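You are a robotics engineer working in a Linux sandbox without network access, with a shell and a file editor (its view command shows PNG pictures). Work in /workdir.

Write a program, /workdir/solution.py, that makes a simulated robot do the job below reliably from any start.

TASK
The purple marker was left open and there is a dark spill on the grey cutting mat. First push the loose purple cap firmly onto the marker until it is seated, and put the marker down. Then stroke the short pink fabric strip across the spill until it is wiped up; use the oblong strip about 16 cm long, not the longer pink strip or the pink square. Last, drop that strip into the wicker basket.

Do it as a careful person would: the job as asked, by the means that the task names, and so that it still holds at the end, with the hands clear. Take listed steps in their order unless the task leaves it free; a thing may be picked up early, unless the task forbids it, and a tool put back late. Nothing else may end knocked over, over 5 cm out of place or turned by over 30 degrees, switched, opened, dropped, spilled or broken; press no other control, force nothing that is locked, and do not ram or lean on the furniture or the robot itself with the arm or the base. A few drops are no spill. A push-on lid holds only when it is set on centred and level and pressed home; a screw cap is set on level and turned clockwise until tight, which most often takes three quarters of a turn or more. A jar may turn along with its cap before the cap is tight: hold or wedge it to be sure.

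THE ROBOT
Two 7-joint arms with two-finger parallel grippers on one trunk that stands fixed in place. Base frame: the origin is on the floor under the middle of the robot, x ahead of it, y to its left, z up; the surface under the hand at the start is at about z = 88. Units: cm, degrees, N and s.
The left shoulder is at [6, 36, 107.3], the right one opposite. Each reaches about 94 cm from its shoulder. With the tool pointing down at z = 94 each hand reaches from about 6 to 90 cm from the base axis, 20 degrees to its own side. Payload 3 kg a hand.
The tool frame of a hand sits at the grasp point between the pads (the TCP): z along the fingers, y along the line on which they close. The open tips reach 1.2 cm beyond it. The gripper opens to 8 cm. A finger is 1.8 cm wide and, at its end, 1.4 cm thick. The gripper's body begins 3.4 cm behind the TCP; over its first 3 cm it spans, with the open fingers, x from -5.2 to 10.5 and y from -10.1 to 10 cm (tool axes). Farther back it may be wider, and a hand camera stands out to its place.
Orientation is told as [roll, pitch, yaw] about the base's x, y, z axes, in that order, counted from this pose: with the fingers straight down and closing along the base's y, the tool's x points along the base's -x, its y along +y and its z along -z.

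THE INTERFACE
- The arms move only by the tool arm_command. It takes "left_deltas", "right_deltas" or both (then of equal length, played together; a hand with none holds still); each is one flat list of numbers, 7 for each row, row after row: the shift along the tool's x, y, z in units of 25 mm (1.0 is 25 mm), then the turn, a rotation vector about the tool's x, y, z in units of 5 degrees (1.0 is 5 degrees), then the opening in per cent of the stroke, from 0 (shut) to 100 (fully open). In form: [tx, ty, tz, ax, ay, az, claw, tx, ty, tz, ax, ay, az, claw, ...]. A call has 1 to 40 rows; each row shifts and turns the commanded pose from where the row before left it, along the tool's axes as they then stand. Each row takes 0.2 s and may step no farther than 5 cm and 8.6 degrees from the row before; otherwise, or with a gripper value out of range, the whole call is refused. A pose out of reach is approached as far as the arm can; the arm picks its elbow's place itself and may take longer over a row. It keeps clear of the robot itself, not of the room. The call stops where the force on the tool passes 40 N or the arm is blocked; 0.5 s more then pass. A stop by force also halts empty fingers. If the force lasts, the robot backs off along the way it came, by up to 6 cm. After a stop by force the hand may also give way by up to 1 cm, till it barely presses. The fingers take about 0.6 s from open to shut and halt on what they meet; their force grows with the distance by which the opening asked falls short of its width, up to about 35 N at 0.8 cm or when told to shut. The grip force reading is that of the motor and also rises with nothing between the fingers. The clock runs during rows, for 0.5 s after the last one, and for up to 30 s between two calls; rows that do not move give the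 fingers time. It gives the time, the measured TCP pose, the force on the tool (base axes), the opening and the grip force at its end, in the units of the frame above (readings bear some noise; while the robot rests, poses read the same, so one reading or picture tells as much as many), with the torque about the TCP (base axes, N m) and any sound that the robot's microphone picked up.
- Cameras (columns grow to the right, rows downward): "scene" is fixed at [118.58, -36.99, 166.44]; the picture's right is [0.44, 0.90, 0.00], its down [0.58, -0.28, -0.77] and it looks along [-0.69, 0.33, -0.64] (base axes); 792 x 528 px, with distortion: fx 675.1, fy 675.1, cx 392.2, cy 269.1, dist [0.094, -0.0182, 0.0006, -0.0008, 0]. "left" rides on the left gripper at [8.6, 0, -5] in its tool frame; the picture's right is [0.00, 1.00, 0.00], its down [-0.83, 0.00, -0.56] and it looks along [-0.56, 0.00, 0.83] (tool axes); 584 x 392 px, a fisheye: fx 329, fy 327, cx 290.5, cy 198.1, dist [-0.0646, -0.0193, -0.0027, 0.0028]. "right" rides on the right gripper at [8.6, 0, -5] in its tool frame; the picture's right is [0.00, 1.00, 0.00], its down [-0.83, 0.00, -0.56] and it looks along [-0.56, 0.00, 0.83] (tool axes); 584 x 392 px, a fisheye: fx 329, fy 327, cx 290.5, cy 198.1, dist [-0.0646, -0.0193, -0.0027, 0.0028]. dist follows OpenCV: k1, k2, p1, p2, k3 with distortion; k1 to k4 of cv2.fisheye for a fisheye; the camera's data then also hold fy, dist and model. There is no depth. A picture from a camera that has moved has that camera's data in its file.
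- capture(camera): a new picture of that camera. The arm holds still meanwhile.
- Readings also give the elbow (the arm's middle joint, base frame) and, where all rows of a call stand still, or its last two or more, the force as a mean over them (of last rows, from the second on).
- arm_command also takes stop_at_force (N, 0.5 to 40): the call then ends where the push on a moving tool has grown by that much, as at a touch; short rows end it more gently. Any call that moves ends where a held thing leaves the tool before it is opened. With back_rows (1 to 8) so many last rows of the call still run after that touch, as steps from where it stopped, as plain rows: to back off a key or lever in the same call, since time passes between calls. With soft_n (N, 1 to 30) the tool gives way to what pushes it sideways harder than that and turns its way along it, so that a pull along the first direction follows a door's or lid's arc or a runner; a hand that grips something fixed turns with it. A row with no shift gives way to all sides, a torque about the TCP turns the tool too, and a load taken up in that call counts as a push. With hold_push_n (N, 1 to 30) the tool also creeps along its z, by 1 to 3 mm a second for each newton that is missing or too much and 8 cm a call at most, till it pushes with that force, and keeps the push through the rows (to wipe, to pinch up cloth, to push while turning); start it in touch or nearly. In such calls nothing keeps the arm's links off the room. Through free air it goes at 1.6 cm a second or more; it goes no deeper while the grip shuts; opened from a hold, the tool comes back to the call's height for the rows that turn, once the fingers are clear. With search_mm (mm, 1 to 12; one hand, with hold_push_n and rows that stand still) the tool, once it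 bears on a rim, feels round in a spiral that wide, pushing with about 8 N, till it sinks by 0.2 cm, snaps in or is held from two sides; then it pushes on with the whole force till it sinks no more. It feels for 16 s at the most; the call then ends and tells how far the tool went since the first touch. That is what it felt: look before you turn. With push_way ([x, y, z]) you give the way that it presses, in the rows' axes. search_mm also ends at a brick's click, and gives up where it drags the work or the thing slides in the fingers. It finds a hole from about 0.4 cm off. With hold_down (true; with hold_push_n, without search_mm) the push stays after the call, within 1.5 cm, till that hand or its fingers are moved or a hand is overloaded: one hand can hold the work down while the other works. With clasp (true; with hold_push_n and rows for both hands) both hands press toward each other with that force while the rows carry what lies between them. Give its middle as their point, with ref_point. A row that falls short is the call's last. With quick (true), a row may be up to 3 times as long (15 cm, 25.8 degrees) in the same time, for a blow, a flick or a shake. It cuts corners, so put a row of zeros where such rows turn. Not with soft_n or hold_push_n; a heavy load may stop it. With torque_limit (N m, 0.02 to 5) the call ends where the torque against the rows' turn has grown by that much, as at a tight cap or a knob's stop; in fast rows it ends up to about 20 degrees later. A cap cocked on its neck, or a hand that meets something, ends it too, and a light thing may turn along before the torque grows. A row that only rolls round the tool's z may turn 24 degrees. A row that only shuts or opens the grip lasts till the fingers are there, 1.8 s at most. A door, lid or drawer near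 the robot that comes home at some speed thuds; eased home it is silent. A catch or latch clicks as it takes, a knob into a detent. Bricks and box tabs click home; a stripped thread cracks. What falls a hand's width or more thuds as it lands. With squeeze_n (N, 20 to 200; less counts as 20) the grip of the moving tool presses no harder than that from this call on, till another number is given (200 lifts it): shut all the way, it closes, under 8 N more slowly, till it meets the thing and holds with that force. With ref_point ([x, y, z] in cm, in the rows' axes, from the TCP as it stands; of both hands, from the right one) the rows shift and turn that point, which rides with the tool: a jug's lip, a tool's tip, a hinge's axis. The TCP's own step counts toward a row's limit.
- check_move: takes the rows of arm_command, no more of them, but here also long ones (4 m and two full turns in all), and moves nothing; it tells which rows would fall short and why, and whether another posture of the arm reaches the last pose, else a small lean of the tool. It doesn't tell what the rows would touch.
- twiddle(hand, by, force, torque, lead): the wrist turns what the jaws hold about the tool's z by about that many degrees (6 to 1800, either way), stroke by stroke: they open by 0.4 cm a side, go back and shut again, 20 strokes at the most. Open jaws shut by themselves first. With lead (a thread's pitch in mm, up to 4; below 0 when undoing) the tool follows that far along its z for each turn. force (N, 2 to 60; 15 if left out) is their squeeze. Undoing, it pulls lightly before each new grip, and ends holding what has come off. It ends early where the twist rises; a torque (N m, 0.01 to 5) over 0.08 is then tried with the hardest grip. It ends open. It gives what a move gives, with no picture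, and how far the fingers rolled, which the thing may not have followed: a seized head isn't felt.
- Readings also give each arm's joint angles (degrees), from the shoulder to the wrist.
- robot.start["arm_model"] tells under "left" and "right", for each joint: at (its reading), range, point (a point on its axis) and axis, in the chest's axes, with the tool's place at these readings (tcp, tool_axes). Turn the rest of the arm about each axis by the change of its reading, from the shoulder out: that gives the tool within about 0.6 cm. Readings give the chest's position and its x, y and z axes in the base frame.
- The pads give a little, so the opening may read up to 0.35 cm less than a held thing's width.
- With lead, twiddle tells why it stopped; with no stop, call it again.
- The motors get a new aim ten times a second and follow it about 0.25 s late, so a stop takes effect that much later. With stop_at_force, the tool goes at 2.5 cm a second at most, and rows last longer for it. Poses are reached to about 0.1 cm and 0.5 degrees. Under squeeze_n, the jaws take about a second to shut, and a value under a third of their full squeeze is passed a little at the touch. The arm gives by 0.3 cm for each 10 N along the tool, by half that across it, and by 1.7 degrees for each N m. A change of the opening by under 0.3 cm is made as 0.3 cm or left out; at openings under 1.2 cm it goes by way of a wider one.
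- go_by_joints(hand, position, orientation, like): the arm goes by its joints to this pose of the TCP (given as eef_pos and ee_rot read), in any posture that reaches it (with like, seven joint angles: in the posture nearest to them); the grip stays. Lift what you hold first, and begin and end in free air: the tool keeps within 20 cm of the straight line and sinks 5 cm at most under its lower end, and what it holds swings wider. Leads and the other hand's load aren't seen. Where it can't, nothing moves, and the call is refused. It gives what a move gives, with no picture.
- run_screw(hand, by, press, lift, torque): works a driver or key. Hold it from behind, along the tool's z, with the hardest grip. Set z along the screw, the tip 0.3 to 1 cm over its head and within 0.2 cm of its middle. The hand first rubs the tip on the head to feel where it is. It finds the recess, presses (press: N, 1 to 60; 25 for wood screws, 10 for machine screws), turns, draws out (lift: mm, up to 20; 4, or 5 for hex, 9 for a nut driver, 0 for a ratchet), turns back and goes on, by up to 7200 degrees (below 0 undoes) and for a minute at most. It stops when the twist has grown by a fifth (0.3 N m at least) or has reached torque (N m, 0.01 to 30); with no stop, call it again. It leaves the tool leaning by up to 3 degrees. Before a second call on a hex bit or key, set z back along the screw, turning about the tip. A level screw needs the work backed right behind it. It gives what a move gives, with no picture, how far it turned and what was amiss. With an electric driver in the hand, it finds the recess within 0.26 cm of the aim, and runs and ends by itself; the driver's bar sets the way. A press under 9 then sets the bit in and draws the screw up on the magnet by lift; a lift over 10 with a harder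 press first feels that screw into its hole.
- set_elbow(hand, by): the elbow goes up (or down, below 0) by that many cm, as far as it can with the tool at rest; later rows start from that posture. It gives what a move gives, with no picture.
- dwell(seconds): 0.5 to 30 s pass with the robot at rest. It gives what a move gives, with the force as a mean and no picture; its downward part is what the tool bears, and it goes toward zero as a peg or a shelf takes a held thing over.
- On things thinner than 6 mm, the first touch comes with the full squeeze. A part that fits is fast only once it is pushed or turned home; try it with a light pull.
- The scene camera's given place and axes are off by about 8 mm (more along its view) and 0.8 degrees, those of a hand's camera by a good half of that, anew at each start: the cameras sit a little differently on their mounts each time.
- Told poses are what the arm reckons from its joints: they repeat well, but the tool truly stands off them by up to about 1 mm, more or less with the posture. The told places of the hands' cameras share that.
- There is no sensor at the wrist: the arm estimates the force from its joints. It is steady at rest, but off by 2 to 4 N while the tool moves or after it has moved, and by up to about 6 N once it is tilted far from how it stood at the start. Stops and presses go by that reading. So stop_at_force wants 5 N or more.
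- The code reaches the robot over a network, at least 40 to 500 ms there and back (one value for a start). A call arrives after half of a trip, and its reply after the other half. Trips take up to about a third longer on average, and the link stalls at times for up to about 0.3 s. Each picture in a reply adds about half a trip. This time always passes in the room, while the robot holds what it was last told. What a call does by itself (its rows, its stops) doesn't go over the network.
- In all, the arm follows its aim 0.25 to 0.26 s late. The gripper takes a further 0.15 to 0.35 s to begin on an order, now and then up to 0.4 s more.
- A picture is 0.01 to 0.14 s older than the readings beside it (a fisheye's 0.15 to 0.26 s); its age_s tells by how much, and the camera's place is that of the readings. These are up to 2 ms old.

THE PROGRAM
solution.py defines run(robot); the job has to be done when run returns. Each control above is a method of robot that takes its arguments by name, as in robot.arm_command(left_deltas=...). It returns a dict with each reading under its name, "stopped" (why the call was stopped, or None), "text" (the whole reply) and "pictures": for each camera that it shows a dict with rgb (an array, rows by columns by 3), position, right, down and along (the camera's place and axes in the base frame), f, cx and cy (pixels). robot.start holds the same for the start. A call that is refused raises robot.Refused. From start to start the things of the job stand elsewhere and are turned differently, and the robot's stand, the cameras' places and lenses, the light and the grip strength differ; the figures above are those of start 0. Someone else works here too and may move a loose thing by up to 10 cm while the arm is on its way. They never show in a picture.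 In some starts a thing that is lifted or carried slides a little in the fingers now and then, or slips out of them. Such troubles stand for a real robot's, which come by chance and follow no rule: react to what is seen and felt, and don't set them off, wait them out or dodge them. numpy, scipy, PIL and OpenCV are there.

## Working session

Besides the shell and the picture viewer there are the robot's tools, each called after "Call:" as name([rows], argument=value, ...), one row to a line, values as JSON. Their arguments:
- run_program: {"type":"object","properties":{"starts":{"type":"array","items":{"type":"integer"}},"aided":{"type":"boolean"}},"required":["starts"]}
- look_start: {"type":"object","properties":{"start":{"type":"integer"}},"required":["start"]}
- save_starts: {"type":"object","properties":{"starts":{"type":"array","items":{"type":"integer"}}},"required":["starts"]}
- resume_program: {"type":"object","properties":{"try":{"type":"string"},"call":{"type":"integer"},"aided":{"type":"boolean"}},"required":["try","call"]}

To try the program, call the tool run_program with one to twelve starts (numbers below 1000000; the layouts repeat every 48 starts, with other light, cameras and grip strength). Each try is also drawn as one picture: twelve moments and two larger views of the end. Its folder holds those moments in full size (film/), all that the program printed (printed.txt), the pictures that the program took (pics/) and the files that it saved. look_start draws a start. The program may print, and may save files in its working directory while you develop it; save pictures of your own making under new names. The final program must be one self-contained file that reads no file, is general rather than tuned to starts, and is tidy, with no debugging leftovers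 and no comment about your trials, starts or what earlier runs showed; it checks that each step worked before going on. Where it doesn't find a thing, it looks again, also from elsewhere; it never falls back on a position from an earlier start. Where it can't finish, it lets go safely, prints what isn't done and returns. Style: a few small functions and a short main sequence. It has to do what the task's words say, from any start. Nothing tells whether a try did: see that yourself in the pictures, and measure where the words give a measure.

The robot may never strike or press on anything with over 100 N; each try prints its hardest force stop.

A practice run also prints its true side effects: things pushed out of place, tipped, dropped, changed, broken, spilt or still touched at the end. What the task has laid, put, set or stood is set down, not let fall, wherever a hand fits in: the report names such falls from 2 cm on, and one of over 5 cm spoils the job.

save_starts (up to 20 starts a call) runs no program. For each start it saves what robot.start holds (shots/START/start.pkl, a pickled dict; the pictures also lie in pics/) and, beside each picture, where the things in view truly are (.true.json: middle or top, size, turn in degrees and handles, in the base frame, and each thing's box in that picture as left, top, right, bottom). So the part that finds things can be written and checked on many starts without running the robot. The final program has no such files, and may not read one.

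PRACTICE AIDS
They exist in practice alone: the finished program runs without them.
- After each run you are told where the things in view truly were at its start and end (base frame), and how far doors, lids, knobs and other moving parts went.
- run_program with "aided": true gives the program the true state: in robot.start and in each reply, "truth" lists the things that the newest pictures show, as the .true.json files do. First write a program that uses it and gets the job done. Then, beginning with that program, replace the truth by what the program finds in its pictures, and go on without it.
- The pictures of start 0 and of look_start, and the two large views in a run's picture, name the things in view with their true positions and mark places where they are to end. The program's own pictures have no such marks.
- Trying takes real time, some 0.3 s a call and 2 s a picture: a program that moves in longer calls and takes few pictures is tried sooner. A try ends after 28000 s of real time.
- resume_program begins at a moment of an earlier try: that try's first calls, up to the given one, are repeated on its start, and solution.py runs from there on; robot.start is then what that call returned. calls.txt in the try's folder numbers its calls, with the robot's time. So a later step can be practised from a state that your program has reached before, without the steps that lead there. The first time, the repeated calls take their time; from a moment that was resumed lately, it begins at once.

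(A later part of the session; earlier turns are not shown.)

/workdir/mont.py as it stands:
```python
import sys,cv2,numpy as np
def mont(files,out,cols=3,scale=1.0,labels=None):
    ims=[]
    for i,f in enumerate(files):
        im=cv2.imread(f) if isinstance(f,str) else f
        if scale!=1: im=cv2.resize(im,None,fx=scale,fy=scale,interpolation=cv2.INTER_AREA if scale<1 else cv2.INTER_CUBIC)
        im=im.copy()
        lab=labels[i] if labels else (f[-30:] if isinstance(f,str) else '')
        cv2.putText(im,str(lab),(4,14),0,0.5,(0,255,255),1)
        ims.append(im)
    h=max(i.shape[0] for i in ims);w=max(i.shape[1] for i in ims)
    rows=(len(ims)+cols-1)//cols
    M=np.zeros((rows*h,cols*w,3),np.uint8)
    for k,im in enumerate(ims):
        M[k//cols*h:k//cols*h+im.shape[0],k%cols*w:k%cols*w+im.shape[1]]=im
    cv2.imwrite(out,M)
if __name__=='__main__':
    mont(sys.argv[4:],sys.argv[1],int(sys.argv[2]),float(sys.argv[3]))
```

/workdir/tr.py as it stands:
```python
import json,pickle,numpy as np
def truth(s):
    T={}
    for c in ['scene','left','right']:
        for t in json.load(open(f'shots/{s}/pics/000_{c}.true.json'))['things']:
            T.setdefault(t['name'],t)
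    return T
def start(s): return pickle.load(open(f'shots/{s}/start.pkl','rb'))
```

View /workdir/v/a.png

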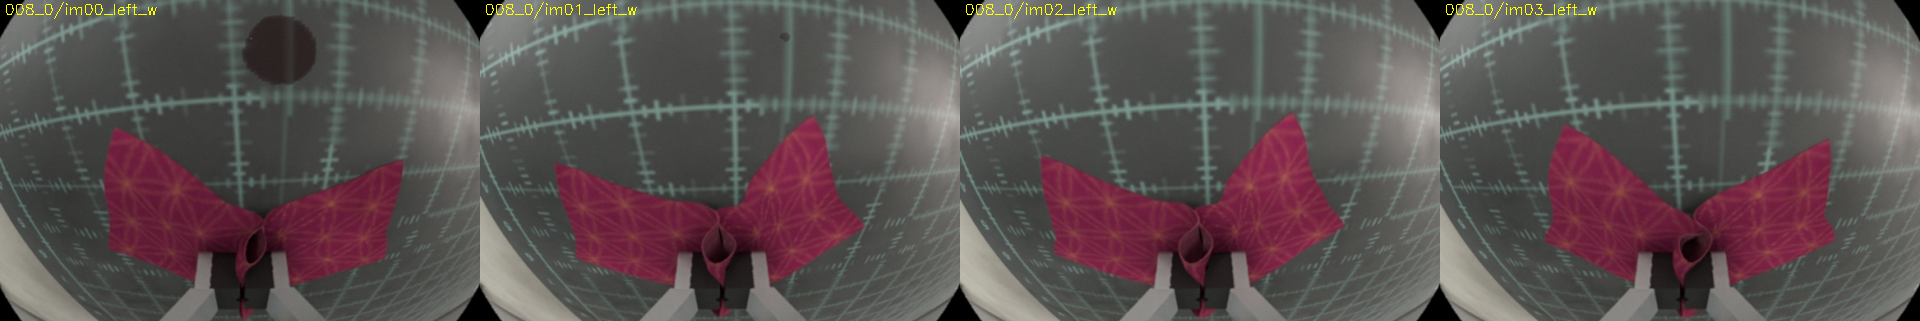

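```bash
cd /workdir; cat > cam0.py <<'E'
import cv2, numpy as np
def axes(p): return np.array([p['right'], p['down'], p['along']], float)
def project(p, pts):
    c = (np.asarray(pts, float) - p['position']) @ axes(p).T
    x, y, z = np.moveaxis(c, -1, 0); k = p['dist']
    r = np.hypot(x, y) + 1e-9
    if p['model'] == 'fisheye':
        t = np.arctan2(r, z); s = t * (1 + k[0]*t**2 + k[1]*t**4 + k[2]*t**6 + k[3]*t**8) / r
        u, v = x * s, y * s
    else:
        x, y = x / z, y / z; q = x*x + y*y; s = 1 + k[0]*q + k[1]*q*q + k[4]*q**3
        u, v = x*s + 2*k[2]*x*y + k[3]*(q + 2*x*x), y*s + k[2]*(q + 2*y*y) + 2*k[3]*x*y
    return np.stack([p['cx'] + p['f'] * u, p['cy'] + p['fy'] * v], -1)
def rays(p, px):
    K = np.array([[p['f'], 0, p['cx']], [0, p['fy'], p['cy']], [0, 0, 1.]])
    und = cv2.fisheye.undistortPoints if p['model'] == 'fisheye' else cv2.undistortPoints
    n = und(np.asarray(px, float).reshape(-1, 1, 2), K, np.asarray(p['dist'], float)).reshape(-1, 2)
    d = np.c_[n, np.ones(len(n))] @ axes(p)
    return d / np.linalg.norm(d, axis=1, keepdims=True)
E
python3 - <<'E'
from tr import *; from cam0 import *
np.set_printoptions(precision=2,suppress=True,linewidth=200)
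R={}
for s in range(36):
    T=truth(s); d=start(s)
    m=T['purple fabric marker']; a=np.radians(m['yaw']+90); u=np.array([np.cos(a),np.sin(a),0]); n=np.array([-u[1],u[0],0]); c=np.array(m['centre'])
    for cam in ('left','right','scene'):
        p=d['pictures'][cam]; im=p['rgb']; H,W=im.shape[:2]
        pts={'table':c+u*8-n*6,'mat':c+u*25+n*12,'spill':c+u*16.5+n*6.3,'strip':T['short pink fabric strip']['centre'],'marker':c-u}
        if 'blue star square' in T: pts['blue']=np.array(T['blue star square']['centre'])+[1,1,0]
        for k,q in pts.items():
            x,y=project(p,q).round().astype(int)
            if 8<x<W-8 and 8<y<H-8:
                w=im[y-6:y+7,x-6:x+7].reshape(-1,3)
                if k=='marker': w=w[np.argsort(w[:,1].astype(int)-w[:,2])[:12]]
                if k=='spill': w=w[np.argsort(w[:,1])[:40]]
                col=np.median(w,0)
                hsv=cv2.cvtColor(col.astype('float32')[None,None]/255,cv2.COLOR_RGB2HSV)[0,0]
                R.setdefault((k,cam=='scene'),[]).append([*col,*hsv])
    if s<8: print(s,[(cam,d['pictures'][cam]['rgb'].shape[:2],d['pictures'][cam]['f'],d['pictures'][cam]['model']) for cam in ('left','right','scene')])
for k,v in sorted(R.items()):
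    v=np.array(v); print(k,len(v),*[np.percentile(v,q,axis=0) for q in (8,50,92)])
E
```

```text
0 [('left', (392, 584), 329.0, 'fisheye'), ('right', (392, 584), 329.0, 'fisheye'), ('scene', (528, 792), 675.1, 'radial')]
1 [('left', (392, 584), 329.0, 'fisheye'), ('right', (392, 584), 329.0, 'fisheye'), ('scene', (528, 792), 603.5, 'radial')]
2 [('left', (392, 584), 329.0, 'fisheye'), ('right', (392, 584), 329.0, 'fisheye'), ('scene', (528, 792), 585.4, 'radial')]
3 [('left', (392, 584), 329.0, 'fisheye'), ('right', (392, 584), 329.0, 'fisheye'), ('scene', (528, 792), 538.0, 'radial')]
4 [('left', (392, 584), 329.0, 'fisheye'), ('right', (392, 584), 329.0, 'fisheye'), ('scene', (528, 792), 555.9, 'radial')]
5 [('left', (392, 584), 329.0, 'fisheye'), ('right', (392, 584), 329.0, 'fisheye'), ('scene', (528, 792), 512.8, 'radial')]
6 [('left', (392, 584), 329.0, 'fisheye'), ('right', (392, 584), 329.0, 'fisheye'), ('scene', (528, 792), 603.0, 'radial')]
7 [('left', (392, 584), 329.0, 'fisheye'), ('right', (392, 584), 329.0, 'fisheye'), ('scene', (528, 792), 706.8, 'radial')]
('blue', False) 68 [ 17.36  28.    54.96 104.3    0.59   0.29] [ 23.    35.    91.   229.13   0.75   0.36] [ 51.56  50.64 106.   229.86   0.8    0.42]
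('blue', True) 34 [14.64 27.28 64.12 60.    0.35  0.28] [ 23.5   36.5  100.   229.39   0.77   0.39] [ 99.72  77.2  129.16 230.1    0.8    0.51]
('marker', False) 33 [ 87.24  60.78 119.   261.55   0.45   0.47] [107.    75.   152.   265.16   0.5    0.6 ] [131.76  94.16 185.44 270.13   0.56   0.73]
('marker', True) 36 [ 90.7   67.5  127.5  257.99   0.4    0.5 ] [116.    85.   163.   264.41   0.47   0.64] [140.   110.4  181.2  267.88   0.53   0.71]
('mat', False) 72 [76.68 81.04 81.04 33.4   0.01  0.32] [ 96.5   97.5   97.   160.     0.04   0.39] [117.64 121.   120.   215.47   0.1    0.49]
('mat', True) 36 [88.4  91.6  88.6  43.5   0.02  0.36] [105.   108.5  109.   180.     0.04   0.43] [136.2  138.   137.4  200.     0.09   0.55]
('spill', False) 72 [39.   24.34 25.34  0.    0.31  0.15] [ 47.5   30.    31.75 351.43   0.36   0.19] [ 57.    36.    37.   357.83   0.43   0.22]
('spill', True) 36 [41.9  27.7  27.9   0.    0.06  0.16] [ 51.5   34.75  36.25 352.43   0.35   0.2 ] [100.9   96.7   97.6  356.87   0.38   0.4 ]
('strip', False) 72 [164.    64.04 108.4  327.64   0.58   0.64] [186.5   75.   128.   331.72   0.6    0.73] [216.64  86.64 150.32 335.52   0.62   0.85]
('strip', True) 36 [160.4   66.6  108.6  326.3    0.56   0.63] [196.    80.5  136.5  331.15   0.59   0.77] [219.    89.4  150.6  333.95   0.61   0.86]
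('table', False) 68 [86.36 90.36 89.36 30.    0.01  0.36] [123.   122.5  115.5   60.     0.04   0.49] [181.28 180.28 174.   205.46   0.09   0.72]
('table', True) 36 [ 96.4  100.8  100.2   42.59   0.02   0.41] [153.5  154.5  148.    72.     0.04   0.61] [214.6  213.   204.2  190.77   0.1    0.84]
```

```bash
cd /workdir; python3 - <<'E'
import cv2,numpy as np
from mont import mont
ims=[]
for s in range(0,18):
    for c in ('left','right'):
        im=cv2.imread(f'shots/{s}/pics/000_{c}.png')[250:392]
        ims.append(np.hstack([im[:,90:220],im[:,370:500]]))
mont(ims,'v/a.png',6,1.2)
E
```

```text
(no output)
```

View /workdir/v/a.png

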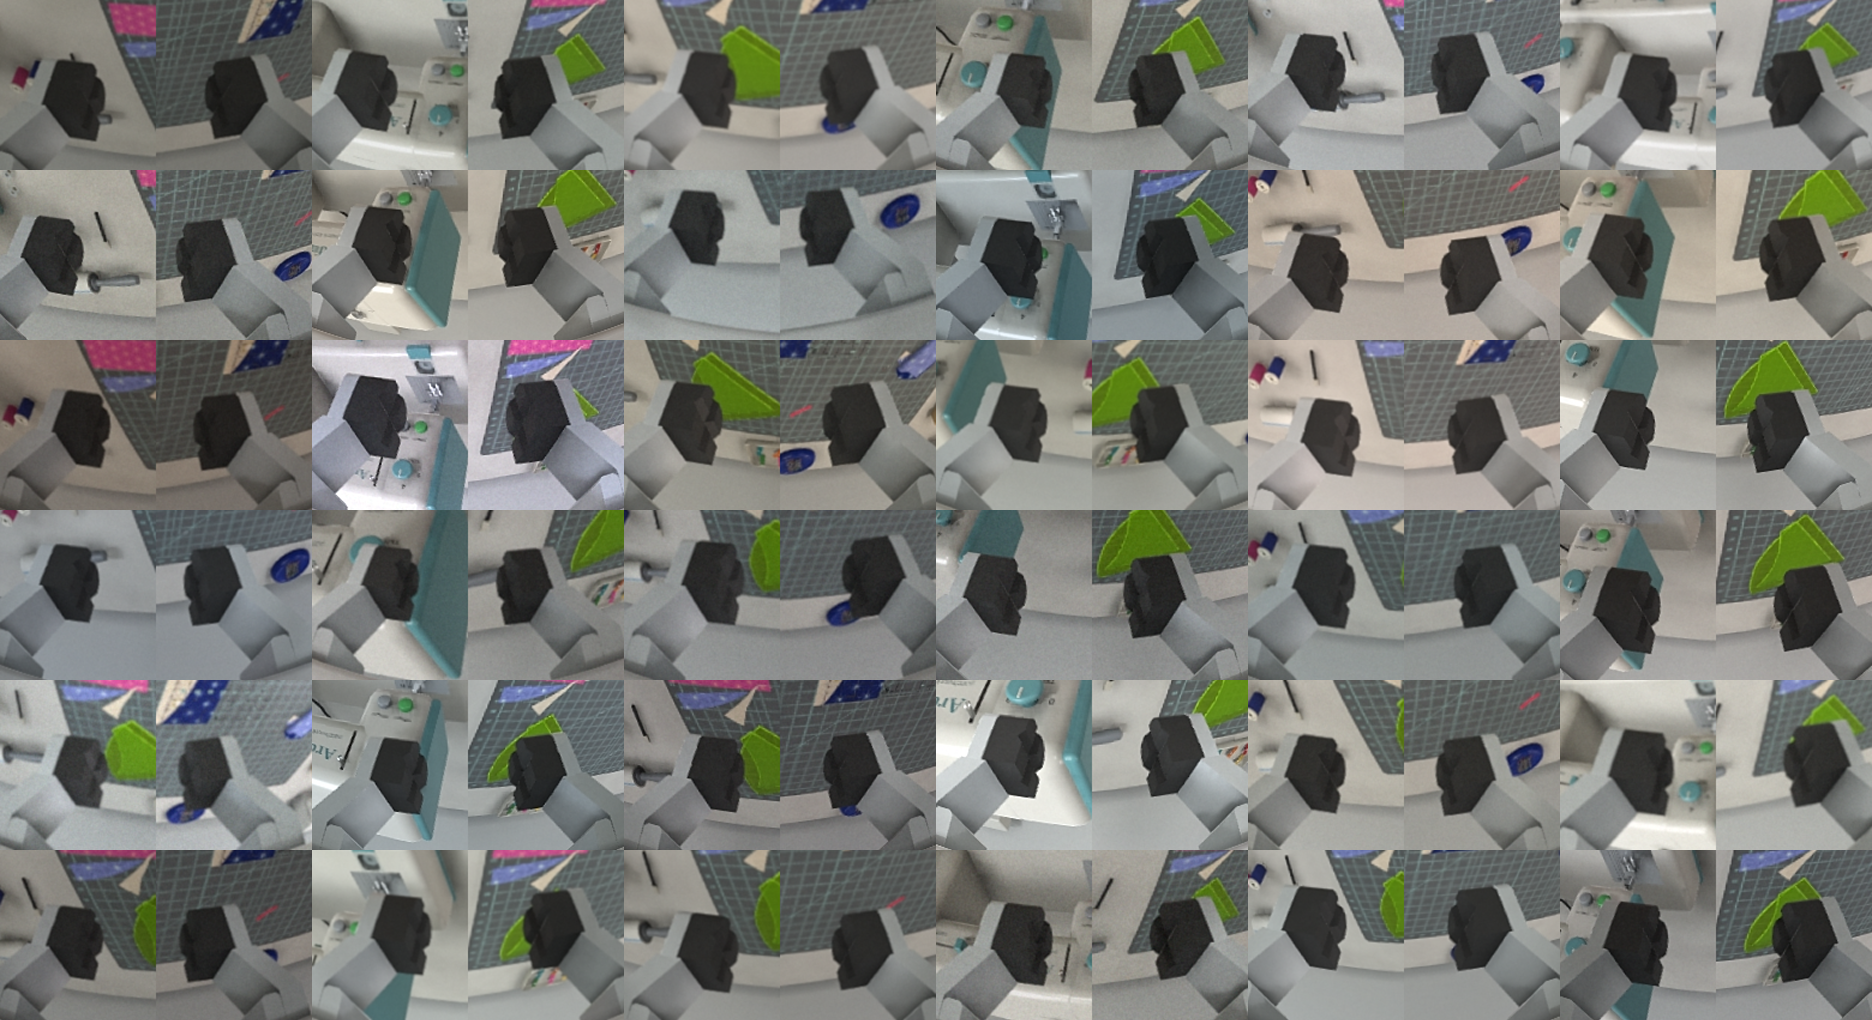

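```bash
cd /workdir; cat > pads.py <<'E'
from tr import *; from cam0 import *
from scipy.spatial.transform import Rotation as Rot
from scipy.optimize import least_squares
DOWN = np.diag([-1.0, 1.0, -1.0])
def pose(d,h): return np.array(d[h+'_eef_pos']), Rot.from_euler('xyz', d[h + '_ee_rot'], degrees=True).as_matrix() @ DOWN
def padpix(p, guess):
    v = cv2.GaussianBlur(p['rgb'].max(2).astype(np.float32), (0, 0), 1)
    x, y = guess.round().astype(int)
    w = v[y - 60:y + 60, x - 55:x + 55]
    core = np.percentile(w, 7)
    m = cv2.morphologyEx((w < 1.3 * core + 12).astype(np.uint8), cv2.MORPH_OPEN, cv2.getStructuringElement(cv2.MORPH_ELLIPSE, (11, 11)))
    n, lab, st, cen = cv2.connectedComponentsWithStats(m)
    k = 1 + st[1:, 4].argmax()
    return cen[k] + [x - 55, y - 60], st[k, 4], lab == k
if __name__=='__main__':
    np.set_printoptions(precision=2,suppress=True,linewidth=200)
    O=[];M=[];ims=[]
    for s in range(36):
        d=start(s)
        for h in ('left','right'):
            p=d['pictures'][h]; t,R=pose(d,h)
            c=R.T@(p['position']-t); M.append([*c,*np.degrees(Rot.from_matrix(axes(p)@R@np.array([[0,1,0],[-.8263,0,-.5633],[-.5633,0,.8263]]).T).as_rotvec())])
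            row=[]
            for sg in (-1,1):
                g=project(p,t+R@[0.2,sg*4.4,0.1]); px,a,m=padpix(p,g)
                r=R.T@rays(p,px)[0]; q=c+r*(0.2-c[0])/r[0]
                row+=[q[1],q[2],a]
            O.append(row)
    O=np.array(O);M=np.array(M)
    print('mount',M.mean(0),M.std(0)); print(O.mean(0),O.std(0)); print('z diff',np.std(O[:,1]-O[:,4]),'span',np.std(O[:,3]-O[:,0]))
    sp=O[:,3]-O[:,0]
    print(np.sort(O[:,2]/sp**2).round(1)); print(np.sort(O[:,5]/sp**2).round(1))
E
python3 pads.py
```

```text
mount [ 8.64 -0.03 -5.07 -0.05 -0.01  0.01] [0.06 0.02 0.06 0.05 0.05 0.05]
[  -4.48    0.27 2321.51    4.38    0.27 2353.88] [  0.34   0.34 201.15   0.39   0.35 192.29]
z diff 0.04842928052449137 span 0.39269969414890216
[26.1 27.4 28.  28.  28.  28.  28.2 28.3 28.3 28.4 28.5 28.5 28.5 28.5 28.5 28.6 28.6 28.6 28.7 28.7 28.7 28.8 28.8 28.8 28.9 29.  29.  29.1 29.2 29.3 29.4 29.4 29.5 29.6 29.6 29.6 29.6 29.6 29.6
 29.7 29.7 29.7 29.7 29.8 29.9 29.9 30.  30.  30.1 30.1 30.1 30.1 30.1 30.1 30.2 30.2 30.2 30.2 30.2 30.3 30.4 30.6 30.6 30.7 30.9 31.1 31.2 31.3 31.4 31.5 31.5 32.3]
[26.6 26.9 28.  28.  28.1 28.1 28.2 28.3 28.3 28.4 28.5 28.7 28.9 29.  29.  29.2 29.2 29.3 29.3 29.3 29.3 29.3 29.3 29.4 29.5 29.6 29.6 29.6 29.7 29.7 29.7 29.8 29.8 29.8 29.8 29.9 29.9 29.9 30.
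 30.  30.  30.1 30.1 30.2 30.2 30.3 30.3 30.3 30.4 30.5 30.6 30.6 30.8 30.8 30.9 30.9 31.  31.  31.  31.2 31.2 31.2 31.3 31.4 31.4 31.4 31.5 31.6 31.6 32.1 32.2 32.7]
```

```bash
cd /workdir; cat > p1_see.py <<'E'
"""Cap the purple marker, wipe up the spill with the short pink strip, drop the strip in the basket.

Lengths are in cm, angles in degrees, forces in N; places are in the base frame unless said otherwise.
"""
from collections import namedtuple
from itertools import product

import cv2
import numpy as np
from scipy.optimize import least_squares
from scipy.spatial.transform import Rotation

X, Y, Z = np.eye(3)
DOWN = np.diag([-1.0, 1.0, -1.0])

# The things. Round ones are lists of (place along the axis, radius).
TABLE = 88.0
MAT = TABLE + 0.3
RIM = TABLE + 11.0
BASKET_HALF = np.array([15.0, 11.0])
STRIP_SIZE = np.array([16.0, 6.3])
CAP = [(-1.8, 0.42), (-1.6, 0.6), (1.8, 0.6)]
CONE = [(3.8, 0.36), (4.7, 0.34), (5.95, 0.17), (6.4, 0.06)]
CAP_HALF, BARREL_RADIUS, BARREL_MIDDLE, SHOULDER, NIB = 1.8, 0.55, -1.6, 3.85, 6.4

# The hand, in tool axes.
FINGERTIP = 1.2
CAMERA = np.array([8.6, 0.0, -5.0])
PAD = np.array([0.2, 0.43, 0.27])

Rod = namedtuple("Rod", "centre way")
Patch = namedtuple("Patch", "centre way size area")


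class Failed(Exception):
    """A step that did not work."""


# ---------------------------------------------------------------- geometry

def unit(v):
    return np.asarray(v, float) / np.linalg.norm(v, axis=-1, keepdims=True)


def turn(axis, degrees):
    return Rotation.from_rotvec(unit(axis) * np.radians(degrees)).as_matrix()


def heading(v):
    return np.degrees(np.arctan2(v[1], v[0]))


def level(degrees):
    return turn(Z, degrees)[:, 0]


def at_height(point, z):
    return np.array([point[0], point[1], z])


def apart(a, b):
    return np.hypot(a[0] - b[0], a[1] - b[1])


def wrapped(degrees, period=360):
    return (degrees + period / 2) % period - period / 2


def patch_of(points):
    """The smallest rectangle round points that lie in a level plane."""
    flat = points[:, :2].astype(np.float32)
    centre, size, angle = cv2.minAreaRect(flat)
    way = level(angle if size[0] > size[1] else angle + 90)
    return Patch(at_height(centre, points[0, 2]), way, np.sort(size)[::-1], cv2.contourArea(flat))


def basket_distance(offsets, way):
    """Signed distance from the rim's outer edge, for level offsets from the basket's middle."""
    corner = 3.0
    q = np.abs(offsets[..., :2] @ turn(Z, heading(way))[:2, :2]) - BASKET_HALF + corner
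    return np.linalg.norm(np.maximum(q, 0), axis=-1) + np.minimum(q.max(-1), 0) - corner


# ---------------------------------------------------------------- pictures

def disc(size):
    return cv2.getStructuringElement(cv2.MORPH_ELLIPSE, (size, size))


def opened(mask, size):
    return cv2.morphologyEx(mask.astype(np.uint8), cv2.MORPH_OPEN, disc(size))


def closed(mask, size):
    return cv2.morphologyEx(mask.astype(np.uint8), cv2.MORPH_CLOSE, disc(size))


def outlines(mask, least):
    found, _ = cv2.findContours(mask.astype(np.uint8), cv2.RETR_EXTERNAL, cv2.CHAIN_APPROX_NONE)
    return [c[:, 0].astype(np.float32) for c in found if cv2.contourArea(c) >= least]


class Picture:
    """A white-balanced picture with its camera's geometry."""

    def __init__(self, data, shift=0.0):
        self.eye = np.array(data["position"], float) + shift
        self.axes = np.array([data["right"], data["down"], data["along"]], float)
        self.lens = np.array([[data["f"], 0, data["cx"]], [0, data["fy"], data["cy"]], [0, 0, 1.0]])
        self.dist = np.array(data["dist"], float)
        self.model = cv2.fisheye if data["model"] == "fisheye" else cv2
        rgb = cv2.GaussianBlur(data["rgb"].astype(np.float32), (0, 0), 0.6)
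        greys = rgb[(rgb.min(2) > 0.75 * rgb.max(2)) & (rgb.max(2) > 50)]
        cast = np.median(greys / greys.mean(1, keepdims=True), axis=0)
        self.rgb = (rgb / cast).astype(np.float32)
        self.hue, self.sat, self.value = cv2.split(cv2.cvtColor(self.rgb, cv2.COLOR_RGB2HSV))

    def pixels(self, points):
        """Where points show; those far outside the view get (-1, -1)."""
        seen = (points.reshape(-1, 1, 3) - self.eye) @ self.axes.T
        px, _ = self.model.projectPoints(seen, np.zeros(3), np.zeros(3), self.lens, self.dist)
        px[unit(seen)[..., 2] < 0.45] = -1
        return px.reshape(points.shape[:-1] + (2,)).astype(np.float32)

    def rays(self, px):
        flat = self.model.undistortPoints(np.reshape(px, (-1, 1, 2)).astype(float), self.lens, self.dist)
        return unit(np.c_[flat[:, 0], np.ones(len(flat))] @ self.axes)

    def on_plane(self, px, point, normal=Z):
        rays = self.rays(px)
        return self.eye + rays * ((point - self.eye) @ normal / (rays @ normal))[:, None]

    def coloured(self, hue, spread, least_sat):
        return (np.abs(wrapped(self.hue - hue)) < spread) & (self.sat > least_sat) & (self.value > 22)

    def purple(self):
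        """Outlines of the purple parts, cut where the colour has dropped to half, in fine pixels."""
        fine = 3
        core = cv2.dilate(opened(self.coloured(268, 17, 0.25), 2), disc(3))
        chroma = (self.rgb[..., 2] - self.rgb[..., 1]) * (core & self.coloured(268, 26, 0))
        edge = chroma - np.maximum(0.45 * cv2.dilate(chroma, disc(5)), 5)
        mask = closed(cv2.resize(edge, None, fx=fine, fy=fine) > 0, 2 * fine + 1)
        return [(c + 0.5) / fine - 0.5 for c in outlines(mask, 6 * fine ** 2)]


def camera_shift(picture, place, axes, gap):
    """How far a hand camera truly sits from its told place, in tool axes, from its two black pads."""
    pads = np.array([place + axes @ ((PAD + Y * gap / 2) * [1, side, 1]) for side in (-1, 1)])
    seen = []
    for u, v in picture.pixels(pads).astype(int):
        window = picture.value[v - 60:v + 60, u - 55:u + 55]
        dark = opened(window < 1.3 * np.percentile(window, 7) + 12, 11)
        _, _, stats, centres = cv2.connectedComponentsWithStats(dark)
        seen.append(centres[1 + stats[1:, cv2.CC_STAT_AREA].argmax()] + [u - 55, v - 60])
    fit = least_squares(lambda shift: np.cross(pads - picture.eye - shift, picture.rays(np.array(seen))).ravel(),
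                        np.zeros(3))
    return axes.T @ fit.x


def fit_rod(picture, outline, shape, rod_of, start, stiffness=0.0):
    """Fit a round thing's silhouette to an outline; gives the rod and the misfit in cm.

    rod_of turns the free numbers into a Rod; stiffness draws them toward start.
    """
    rays = picture.rays(outline)
    sight = unit(rays.mean(0))
    across = unit(np.cross(picture.axes[1], sight))
    angles = np.linspace(0, 2 * np.pi, 36, endpoint=False)
    circle = np.c_[np.cos(angles), np.sin(angles)]
    sides = circle @ [across, np.cross(sight, across)]
    reach = (rays / (rays @ sight)[:, None]) @ sides.T
    inside = outline[reach.argmax(0), 1] < picture.rgb.shape[0] - 3
    distance = np.linalg.norm(rod_of(start).centre - picture.eye)

    def misfit(numbers):
        centre, way = rod_of(numbers)
        first = unit(np.cross(way, sight + 0.01 * across))
        ring = circle @ [first, np.cross(way, first)]
        points = np.vstack([centre + along * way + radius * ring for along, radius in shape]) - picture.eye
        model = ((points / (points @ sight)[:, None]) @ sides.T).max(0)
        return np.r_[(model - reach.max(0))[inside] * distance, np.multiply(stiffness, numbers - start)]

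    fit = least_squares(misfit, start, loss="soft_l1", f_scale=0.05, diff_step=None, x_scale="jac")
    return rod_of(fit.x), np.sqrt(np.mean(fit.fun[:inside.sum()] ** 2))


# ---------------------------------------------------------------- finding the things

def purple_parts(picture):
    """The marker (way: toward its nib) or None, the patch of its front part, and the other purple outlines."""
    parts = [(patch_of(picture.on_plane(c, Z * (TABLE + BARREL_RADIUS))), c) for c in picture.purple()]
    parts = [(p, c) for p, c in parts if 1.0 < p.size[0] < 10 and 0.35 < p.size[1] < 2.8 and p.centre[0] > 15]
    for (barrel, _), (front, _) in product(parts, parts):
        step = front.centre - barrel.centre
        in_line = np.linalg.norm(np.cross(step, barrel.way)) < 0.9
        if barrel.size[0] > 6 and front.size[0] < 5.5 and in_line and 5.5 < np.linalg.norm(step) < 8.2:
            marker = Rod(barrel.centre - BARREL_MIDDLE * unit(step), unit(step))
            return marker, front, [c for p, c in parts if p is not barrel and p is not front]
    return None, None, [c for _, c in parts]


def see_marker(picture):
    return purple_parts(picture)[0]


def see_cap(picture):
    """The loose cap, standing or lying (way: toward its mouth), or None."""
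    fits = []
    for outline in purple_parts(picture)[2]:
        high = patch_of(picture.on_plane(outline, Z * (TABLE + CAP_HALF)))
        low = patch_of(picture.on_plane(outline, Z * (TABLE + 0.6)))
        rod, misfit = fit_rod(picture, outline, CAP, lambda n: Rod(at_height(n, high.centre[2]), -Z), high.centre[:2])
        fits.append((0.7 * misfit, rod, misfit))
        for way in (low.way, -low.way):
            rod, misfit = fit_rod(picture, outline, CAP, lambda n: Rod(at_height(n, low.centre[2]), level(n[2])),
                                  np.r_[low.centre[:2], heading(way)])
            fits.append((misfit, rod, misfit))
    misfit, rod, raw = min(fits, key=lambda f: f[0], default=(np.inf, None, 0))
    return rod if misfit < 0.25 else None


def pink_patches(picture, height=MAT):
    mask = opened(closed(picture.coloured(332, 16, 0.38) & (picture.value > 70), 5), 3)
    patches = [patch_of(picture.on_plane(c, Z * height)) for c in outlines(mask, 60)]
    return [p for p in patches if p.area > 12]


def see_strip(picture):
    """The pink patch that has the short strip's size, or None."""
    fitting = [p for p in pink_patches(picture)
               if np.all(np.abs(p.size - STRIP_SIZE) < [2.0, 1.2]) and p.area > 0.75 * p.size.prod()]
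    return min(fitting, key=lambda p: np.abs(p.size - STRIP_SIZE).sum(), default=None)


def stains(picture):
    """Outlines of dark, reddish marks that have grey all round them."""
    red, green, blue = cv2.split(cv2.GaussianBlur(picture.rgb, (0, 0), 1.0) + 4)
    ground = cv2.medianBlur(np.clip(green, 0, 255).astype(np.uint8), 151)
    pink = cv2.dilate(opened(picture.coloured(332, 25, 0.45) & (red > 0.9 * ground), 2), disc(9))
    mask = (red > 1.1 * green) & (blue > 0.93 * green) & (red > blue) & (red < 1.05 * ground) & (pink == 0)
    found = []
    for outline in outlines(closed(opened(mask, 3), 5), 8):
        filled = cv2.fillPoly(np.zeros(mask.shape, np.uint8), [outline.astype(np.int32)], 1)
        around = cv2.dilate(filled, disc(13)) > cv2.dilate(filled, disc(5))
        if np.mean(picture.sat[around] < 0.25) > 0.6:
            found.append(outline)
    return found


def see_spill(picture):
    patches = [patch_of(picture.on_plane(c, Z * MAT)) for c in stains(picture)]
    fitting = [p for p in patches if 4 < p.area < 80 and p.size[0] < 2.5 * p.size[1] and p.centre[0] > 30]
    return max(fitting, key=lambda p: p.area, default=None)


def see_basket(picture):
    """The basket (centre: the middle of its rim), by matching its outline in a view from above, or None."""
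    step = 0.4
    grid = np.stack(np.meshgrid(np.arange(0, 100, step), np.arange(-100, 60, step), RIM), -1)[:, :, 0]
    grain = cv2.blur(np.abs(picture.value - cv2.blur(picture.value, (5, 5))), (5, 5)) / (picture.value + 20)
    straw = closed(picture.coloured(33, 14, 0.36), 5) * np.clip(grain / 0.04, 0, 1)
    top = cv2.remap(straw.astype(np.float32), picture.pixels(grid), None, cv2.INTER_LINEAR)
    offsets = step * np.stack(np.meshgrid(*[np.arange(-52, 53)] * 2), -1)

    def match(angle):
        d = basket_distance(offsets, level(angle))
        inner, outer = (d > -1.6) & (d <= 0), (d > 0) & (d < 1.6)
        score = cv2.filter2D(top, -1, inner / inner.sum() - outer / outer.sum(), borderType=cv2.BORDER_CONSTANT)
        best = np.unravel_index(score.argmax(), score.shape)
        return score[best], angle, best

    rough = max(map(match, range(0, 180, 6)))[1]
    score, angle, best = max(map(match, range(rough - 4, rough + 5)))
    see_basket.score = score
    return Rod(grid[best], level(angle)) if score > 0.3 else None
E
cat > t_see.py <<'E'
import sys,time
from p1_see import *
from tr import *
from pads import pose
np.set_printoptions(precision=1,suppress=True,linewidth=200)
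def pics(s):
    d=start(s); P={'scene':Picture(d['pictures']['scene'])}
    for h in ('left','right'):
        t,R=pose(d,h); sh=camera_shift(Picture(d['pictures'][h]),t,R,8.0); P[h]=Picture(d['pictures'][h],R@sh)
    return P
def captruth(T):
    m=T['purple fabric marker']
    return np.array(m['centre'])+turn(Z,m['yaw']+90)@[-4.4,10,1.3]
if __name__=='__main__':
  for s in range(36):
    T=truth(s); P=pics(s); out=[]
    m=T['purple fabric marker']; mc=np.array(m['centre'])
    for c,p in P.items():
        t0=time.time()
        o=c[0]+':'
        r=see_marker(p); o+=' M'+('   -   ' if r is None else '%4.1f%3.0f'%(apart(r.centre,mc),wrapped(heading(r.way)-m['yaw']-90)))
        r=see_cap(p); o+=' C'+('  -  ' if r is None else '%4.1f%s'%(apart(r.centre,captruth(T)),'s' if r.way[2]<-.5 else 'l'))
        r=see_strip(p); o+=' S'+('  - ' if r is None else '%4.1f'%apart(r.centre,T['short pink fabric strip']['centre']))
        r=see_spill(p); o+=' P'+('  - ' if r is None else '%4.1f'%apart(r.centre,mc+turn(Z,m['yaw']+90)@[16.5,6.3,0]))
        b=T['wicker basket']; r=see_basket(p); o+=' B'+('   -   ' if r is None else '%4.1f%3.0f'%(apart(r.centre,b['centre']),wrapped(heading(r.way)-b['yaw'],180)))+' %.2f'%see_basket.score
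        out.append(o)
    print('%2d'%s,' | '.join(out))
  print(time.time()-t0)
E
python3 t_see.py
```

```text
 0 s: M 1.0 -0 C 1.1s S 0.7 P 1.5 B 2.9 -0 0.56 | l: M 0.3 -0 C  -   S 0.4 P 0.9 B   -    0.08 | r: M 0.3  1 C 0.6s S 0.3 P52.2 B 0.7 -1 0.49
 1 s: M 1.6 -4 C 1.5s S 1.7 P65.0 B 1.4 -1 0.64 | l: M   -    C  -   S 0.7 P 1.0 B   -    0.00 | r: M   -    C 0.4s S 0.7 P52.3 B 1.1 -1 0.43
 2 s: M 1.9  0 C 3.3l S 2.2 P 1.1 B 1.0  0 0.63 | l: M 0.1 -0 C 0.2s S 0.4 P 0.6 B   -    0.19 | r: M 0.5  0 C 0.8s S 1.2 P51.5 B 1.3  1 0.44
 3 s: M 0.2 -1 C 0.5s S 0.5 P 1.3 B 1.6  1 0.44 | l: M 0.4 -1 C  -   S 0.2 P 0.9 B   -    0.20 | r: M   -    C  -   S 0.4 P52.4 B 1.4  0 0.50
 4 s: M 1.6  0 C 1.8s S 1.7 P 1.2 B 0.9  1 0.71 | l: M   -    C  -   S 0.9 P53.6 B   -    0.28 | r: M 0.1 -0 C 0.5s S 0.5 P52.4 B 0.8  2 0.55
 5 s: M 2.4  1 C 2.0s S 1.6 P 1.4 B 2.2  0 0.63 | l: M   -    C  -   S 0.5 P53.4 B   -    0.25 | r: M   -    C  -   S 0.5 P52.4 B 0.7  0 0.33
 6 s: M 1.0 -1 C 0.9s S 0.2 P 0.4 B 0.2  0 0.66 | l: M 0.5 -1 C  -   S 0.3 P 0.7 B   -    0.05 | r: M 0.3 -0 C 0.5s S 0.4 P52.4 B 1.3  0 0.49
 7 s: M 1.8 -0 C 2.5l S 2.2 P 2.8 B 1.8  1 0.63 | l: M   -    C10.6l S 0.3 P 0.6 B   -    0.23 | r: M   -    C 0.3s S 0.2 P52.4 B 0.7  1 0.36
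 8 s: M 3.1 -2 C 3.9l S 3.6 P 4.1 B 1.9  0 0.72 | l: M 0.2 -0 C  -   S 1.2 P 0.5 B   -    0.19 | r: M   -    C  -   S 0.3 P53.0 B 0.5  1 0.39
 9 s: M 1.5  1 C 1.5s S 0.9 P 1.7 B 4.5 -1 0.34 | l: M   -    C  -   S 0.6 P52.3 B   -    0.09 | r: M   -    C  -   S 0.4 P51.7 B   -    0.24
10 s: M 1.4  2 C 1.4s S 0.8 P 1.7 B 1.8  1 0.53 | l: M   -    C  -   S 0.5 P53.4 B   -    0.17 | r: M   -    C  -   S 0.5 P51.9 B   -    0.27
11 s: M 2.3  2 C 2.3s S 3.8 P71.6 B 1.1  2 0.63 | l: M   -    C  -   S 0.6 P 0.3 B   -    0.17 | r: M   -    C  -   S 0.8 P51.7 B 1.2 -2 0.41
12 s: M 2.5 -1 C 2.9s S 2.0 P 1.7 B 0.8  1 0.69 | l: M 0.1 -1 C 0.1s S 0.1 P 0.7 B   -    0.17 | r: M 0.4  0 C 0.5s S 0.2 P52.7 B 0.6  1 0.31
13 s: M 0.7  1 C 0.7s S 0.4 P 1.2 B 1.2  0 0.51 | l: M   -    C  -   S 0.6 P 1.0 B   -    0.14 | r: M   -    C  -   S 0.6 P51.5 B   -    0.02
14 s: M 2.0 -0 C 1.0l S 1.5 P 2.6 B 2.3 -1 0.61 | l: M   -    C  -   S 0.1 P54.1 B   -    0.09 | r: M 0.4 -0 C 0.4s S 0.6 P52.6 B 0.5 -1 0.40
15 s: M 1.2 -1 C 1.2s S 0.7 P 0.8 B 1.0  1 0.61 | l: M   -    C11.1l S 0.3 P 0.9 B   -    0.09 | r: M   -    C11.1l S 0.4 P52.6 B 0.9  1 0.36
16 s: M 2.6 -1 C 3.1s S 1.7 P49.2 B 1.0 -1 0.59 | l: M   -    C  -   S 0.6 P 1.1 B   -    0.00 | r: M 0.3  1 C 0.9l S 0.9 P52.2 B 0.4 -1 0.60
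17 s: M 0.6 -1 C 0.3s S 0.6 P 0.4 B 1.2 -3 0.48 | l: M 0.3 -1 C  -   S 0.6 P53.3 B   -    0.20 | r: M   -    C  -   S 0.3 P52.9 B   -    0.23
18 s: M 2.2 -0 C 1.9s S 1.6 P 1.1 B 1.2  0 0.52 | l: M 0.1 -1 C  -   S 0.2 P 0.8 B   -    0.29 | r: M   -    C10.9l S 0.4 P52.2 B 0.8  0 0.45
19 s: M 5.5 -2 C 6.2s S 3.5 P 3.7 B 3.3  2 0.51 | l: M   -    C  -   S 0.2 P 0.7 B   -    0.02 | r: M   -    C  -   S 1.3 P51.4 B 0.8  1 0.46
20 s: M 1.8 -1 C 1.5s S 1.7 P 2.1 B 2.0 -1 0.63 | l: M 0.3 -1 C  -   S 0.7 P52.7 B   -    0.15 | r: M 0.2 -1 C 0.1s S 0.3 P53.1 B 1.1  1 0.43
21 s: M 1.2  0 C 1.3s S  -  P51.8 B 1.6  3 0.54 | l: M 0.2 -1 C  -   S 0.2 P 1.0 B   -    0.16 | r: M   -    C  -   S 0.5 P52.4 B   -    0.07
22 s: M 2.0  1 C 1.8s S 1.4 P 1.2 B 2.1  1 0.46 | l: M   -    C  -   S 0.2 P 0.8 B   -    0.00 | r: M   -    C 0.6s S 0.5 P51.7 B 1.5 -1 0.43
23 s: M 1.5 -1 C 1.5s S 1.8 P 0.9 B 1.2 -1 0.59 | l: M   -    C  -   S 0.7 P53.2 B   -    0.21 | r: M   -    C  -   S 0.3 P53.0 B 0.4 -1 0.32
24 s: M 2.2 -1 C 1.8l S 2.0 P67.7 B 2.1 -1 0.76 | l: M   -    C  -   S 0.3 P 0.6 B   -    0.07 | r: M   -    C  -   S 0.4 P51.7 B 1.0  0 0.32
25 s: M 1.6  0 C 1.9s S 1.4 P 2.3 B 4.8-89 0.45 | l: M   -    C  -   S 0.2 P53.4 B   -    0.00 | r: M   -    C  -   S 0.5 P52.5 B   -    0.16
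26 s: M 1.5  0 C 1.9l S 1.2 P 1.6 B 0.9  1 0.55 | l: M 0.3 -0 C 0.3s S 0.5 P 0.7 B   -    0.23 | r: M 0.2  1 C 0.1s S 0.4 P52.8 B 0.6  1 0.31
27 s: M 0.1 -0 C 0.3s S 0.3 P 1.1 B 1.5  1 0.65 | l: M 0.2 -1 C 0.2s S 0.8 P 1.0 B   -    0.17 | r: M 0.3  1 C 0.5s S 0.3 P52.7 B   -    0.28
28 s: M 1.5 -0 C 1.5s S 1.2 P 1.1 B 1.2  1 0.63 | l: M 0.1 -0 C  -   S 0.2 P 0.8 B   -    0.01 | r: M   -    C 0.3s S 0.5 P51.9 B 1.0  0 0.37
29 s: M   -    C 2.1s S 2.6 P 3.0 B 3.7 -1 0.57 | l: M 0.3 -1 C 0.2s S 0.3 P 1.0 B   -    0.26 | r: M   -    C 0.5s S 0.7 P52.3 B   -    0.27
30 s: M 1.3  1 C 1.5s S 2.2 P 1.8 B 0.4  1 0.60 | l: M   -    C  -   S 0.2 P54.0 B   -    0.09 | r: M   -    C  -   S 0.5 P51.6 B 2.1 -1 0.46
31 s: M 1.6 -0 C 2.1l S 1.4 P 2.1 B 2.0 -1 0.60 | l: M 0.3 -0 C 0.3s S 0.5 P 0.9 B   -    0.18 | r: M 0.2  0 C 1.1l S 0.5 P52.6 B 1.3  0 0.51
32 s: M 0.4 -1 C 0.2s S 0.6 P 1.1 B 0.7  0 0.48 | l: M   -    C  -   S 0.0 P 0.9 B   -    0.14 | r: M   -    C  -   S 0.4 P52.2 B   -    0.02
33 s: M 1.8 -1 C 1.7s S 0.7 P 0.3 B 1.3  0 0.76 | l: M 0.3 -0 C  -   S 0.6 P 0.5 B   -    0.12 | r: M 0.1  0 C 0.2s S 0.3 P52.2 B 1.1  1 0.53
34 s: M 2.5  0 C 2.9s S 2.3 P 3.2 B 3.6  2 0.48 | l: M   -    C  -   S 0.2 P 0.6 B   -    0.09 | r: M 0.4 -0 C 0.5s S 0.5 P52.8 B 0.6  0 0.31
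35 s: M 2.8 -0 C 3.1s S 2.3 P 3.5 B 3.2  0 0.46 | l: M   -    C11.1l S 0.5 P53.7 B   -    0.17 | r: M 0.1 -1 C 0.1s S 0.7 P52.4 B 1.7 -1 0.41
0.2743799686431885
```

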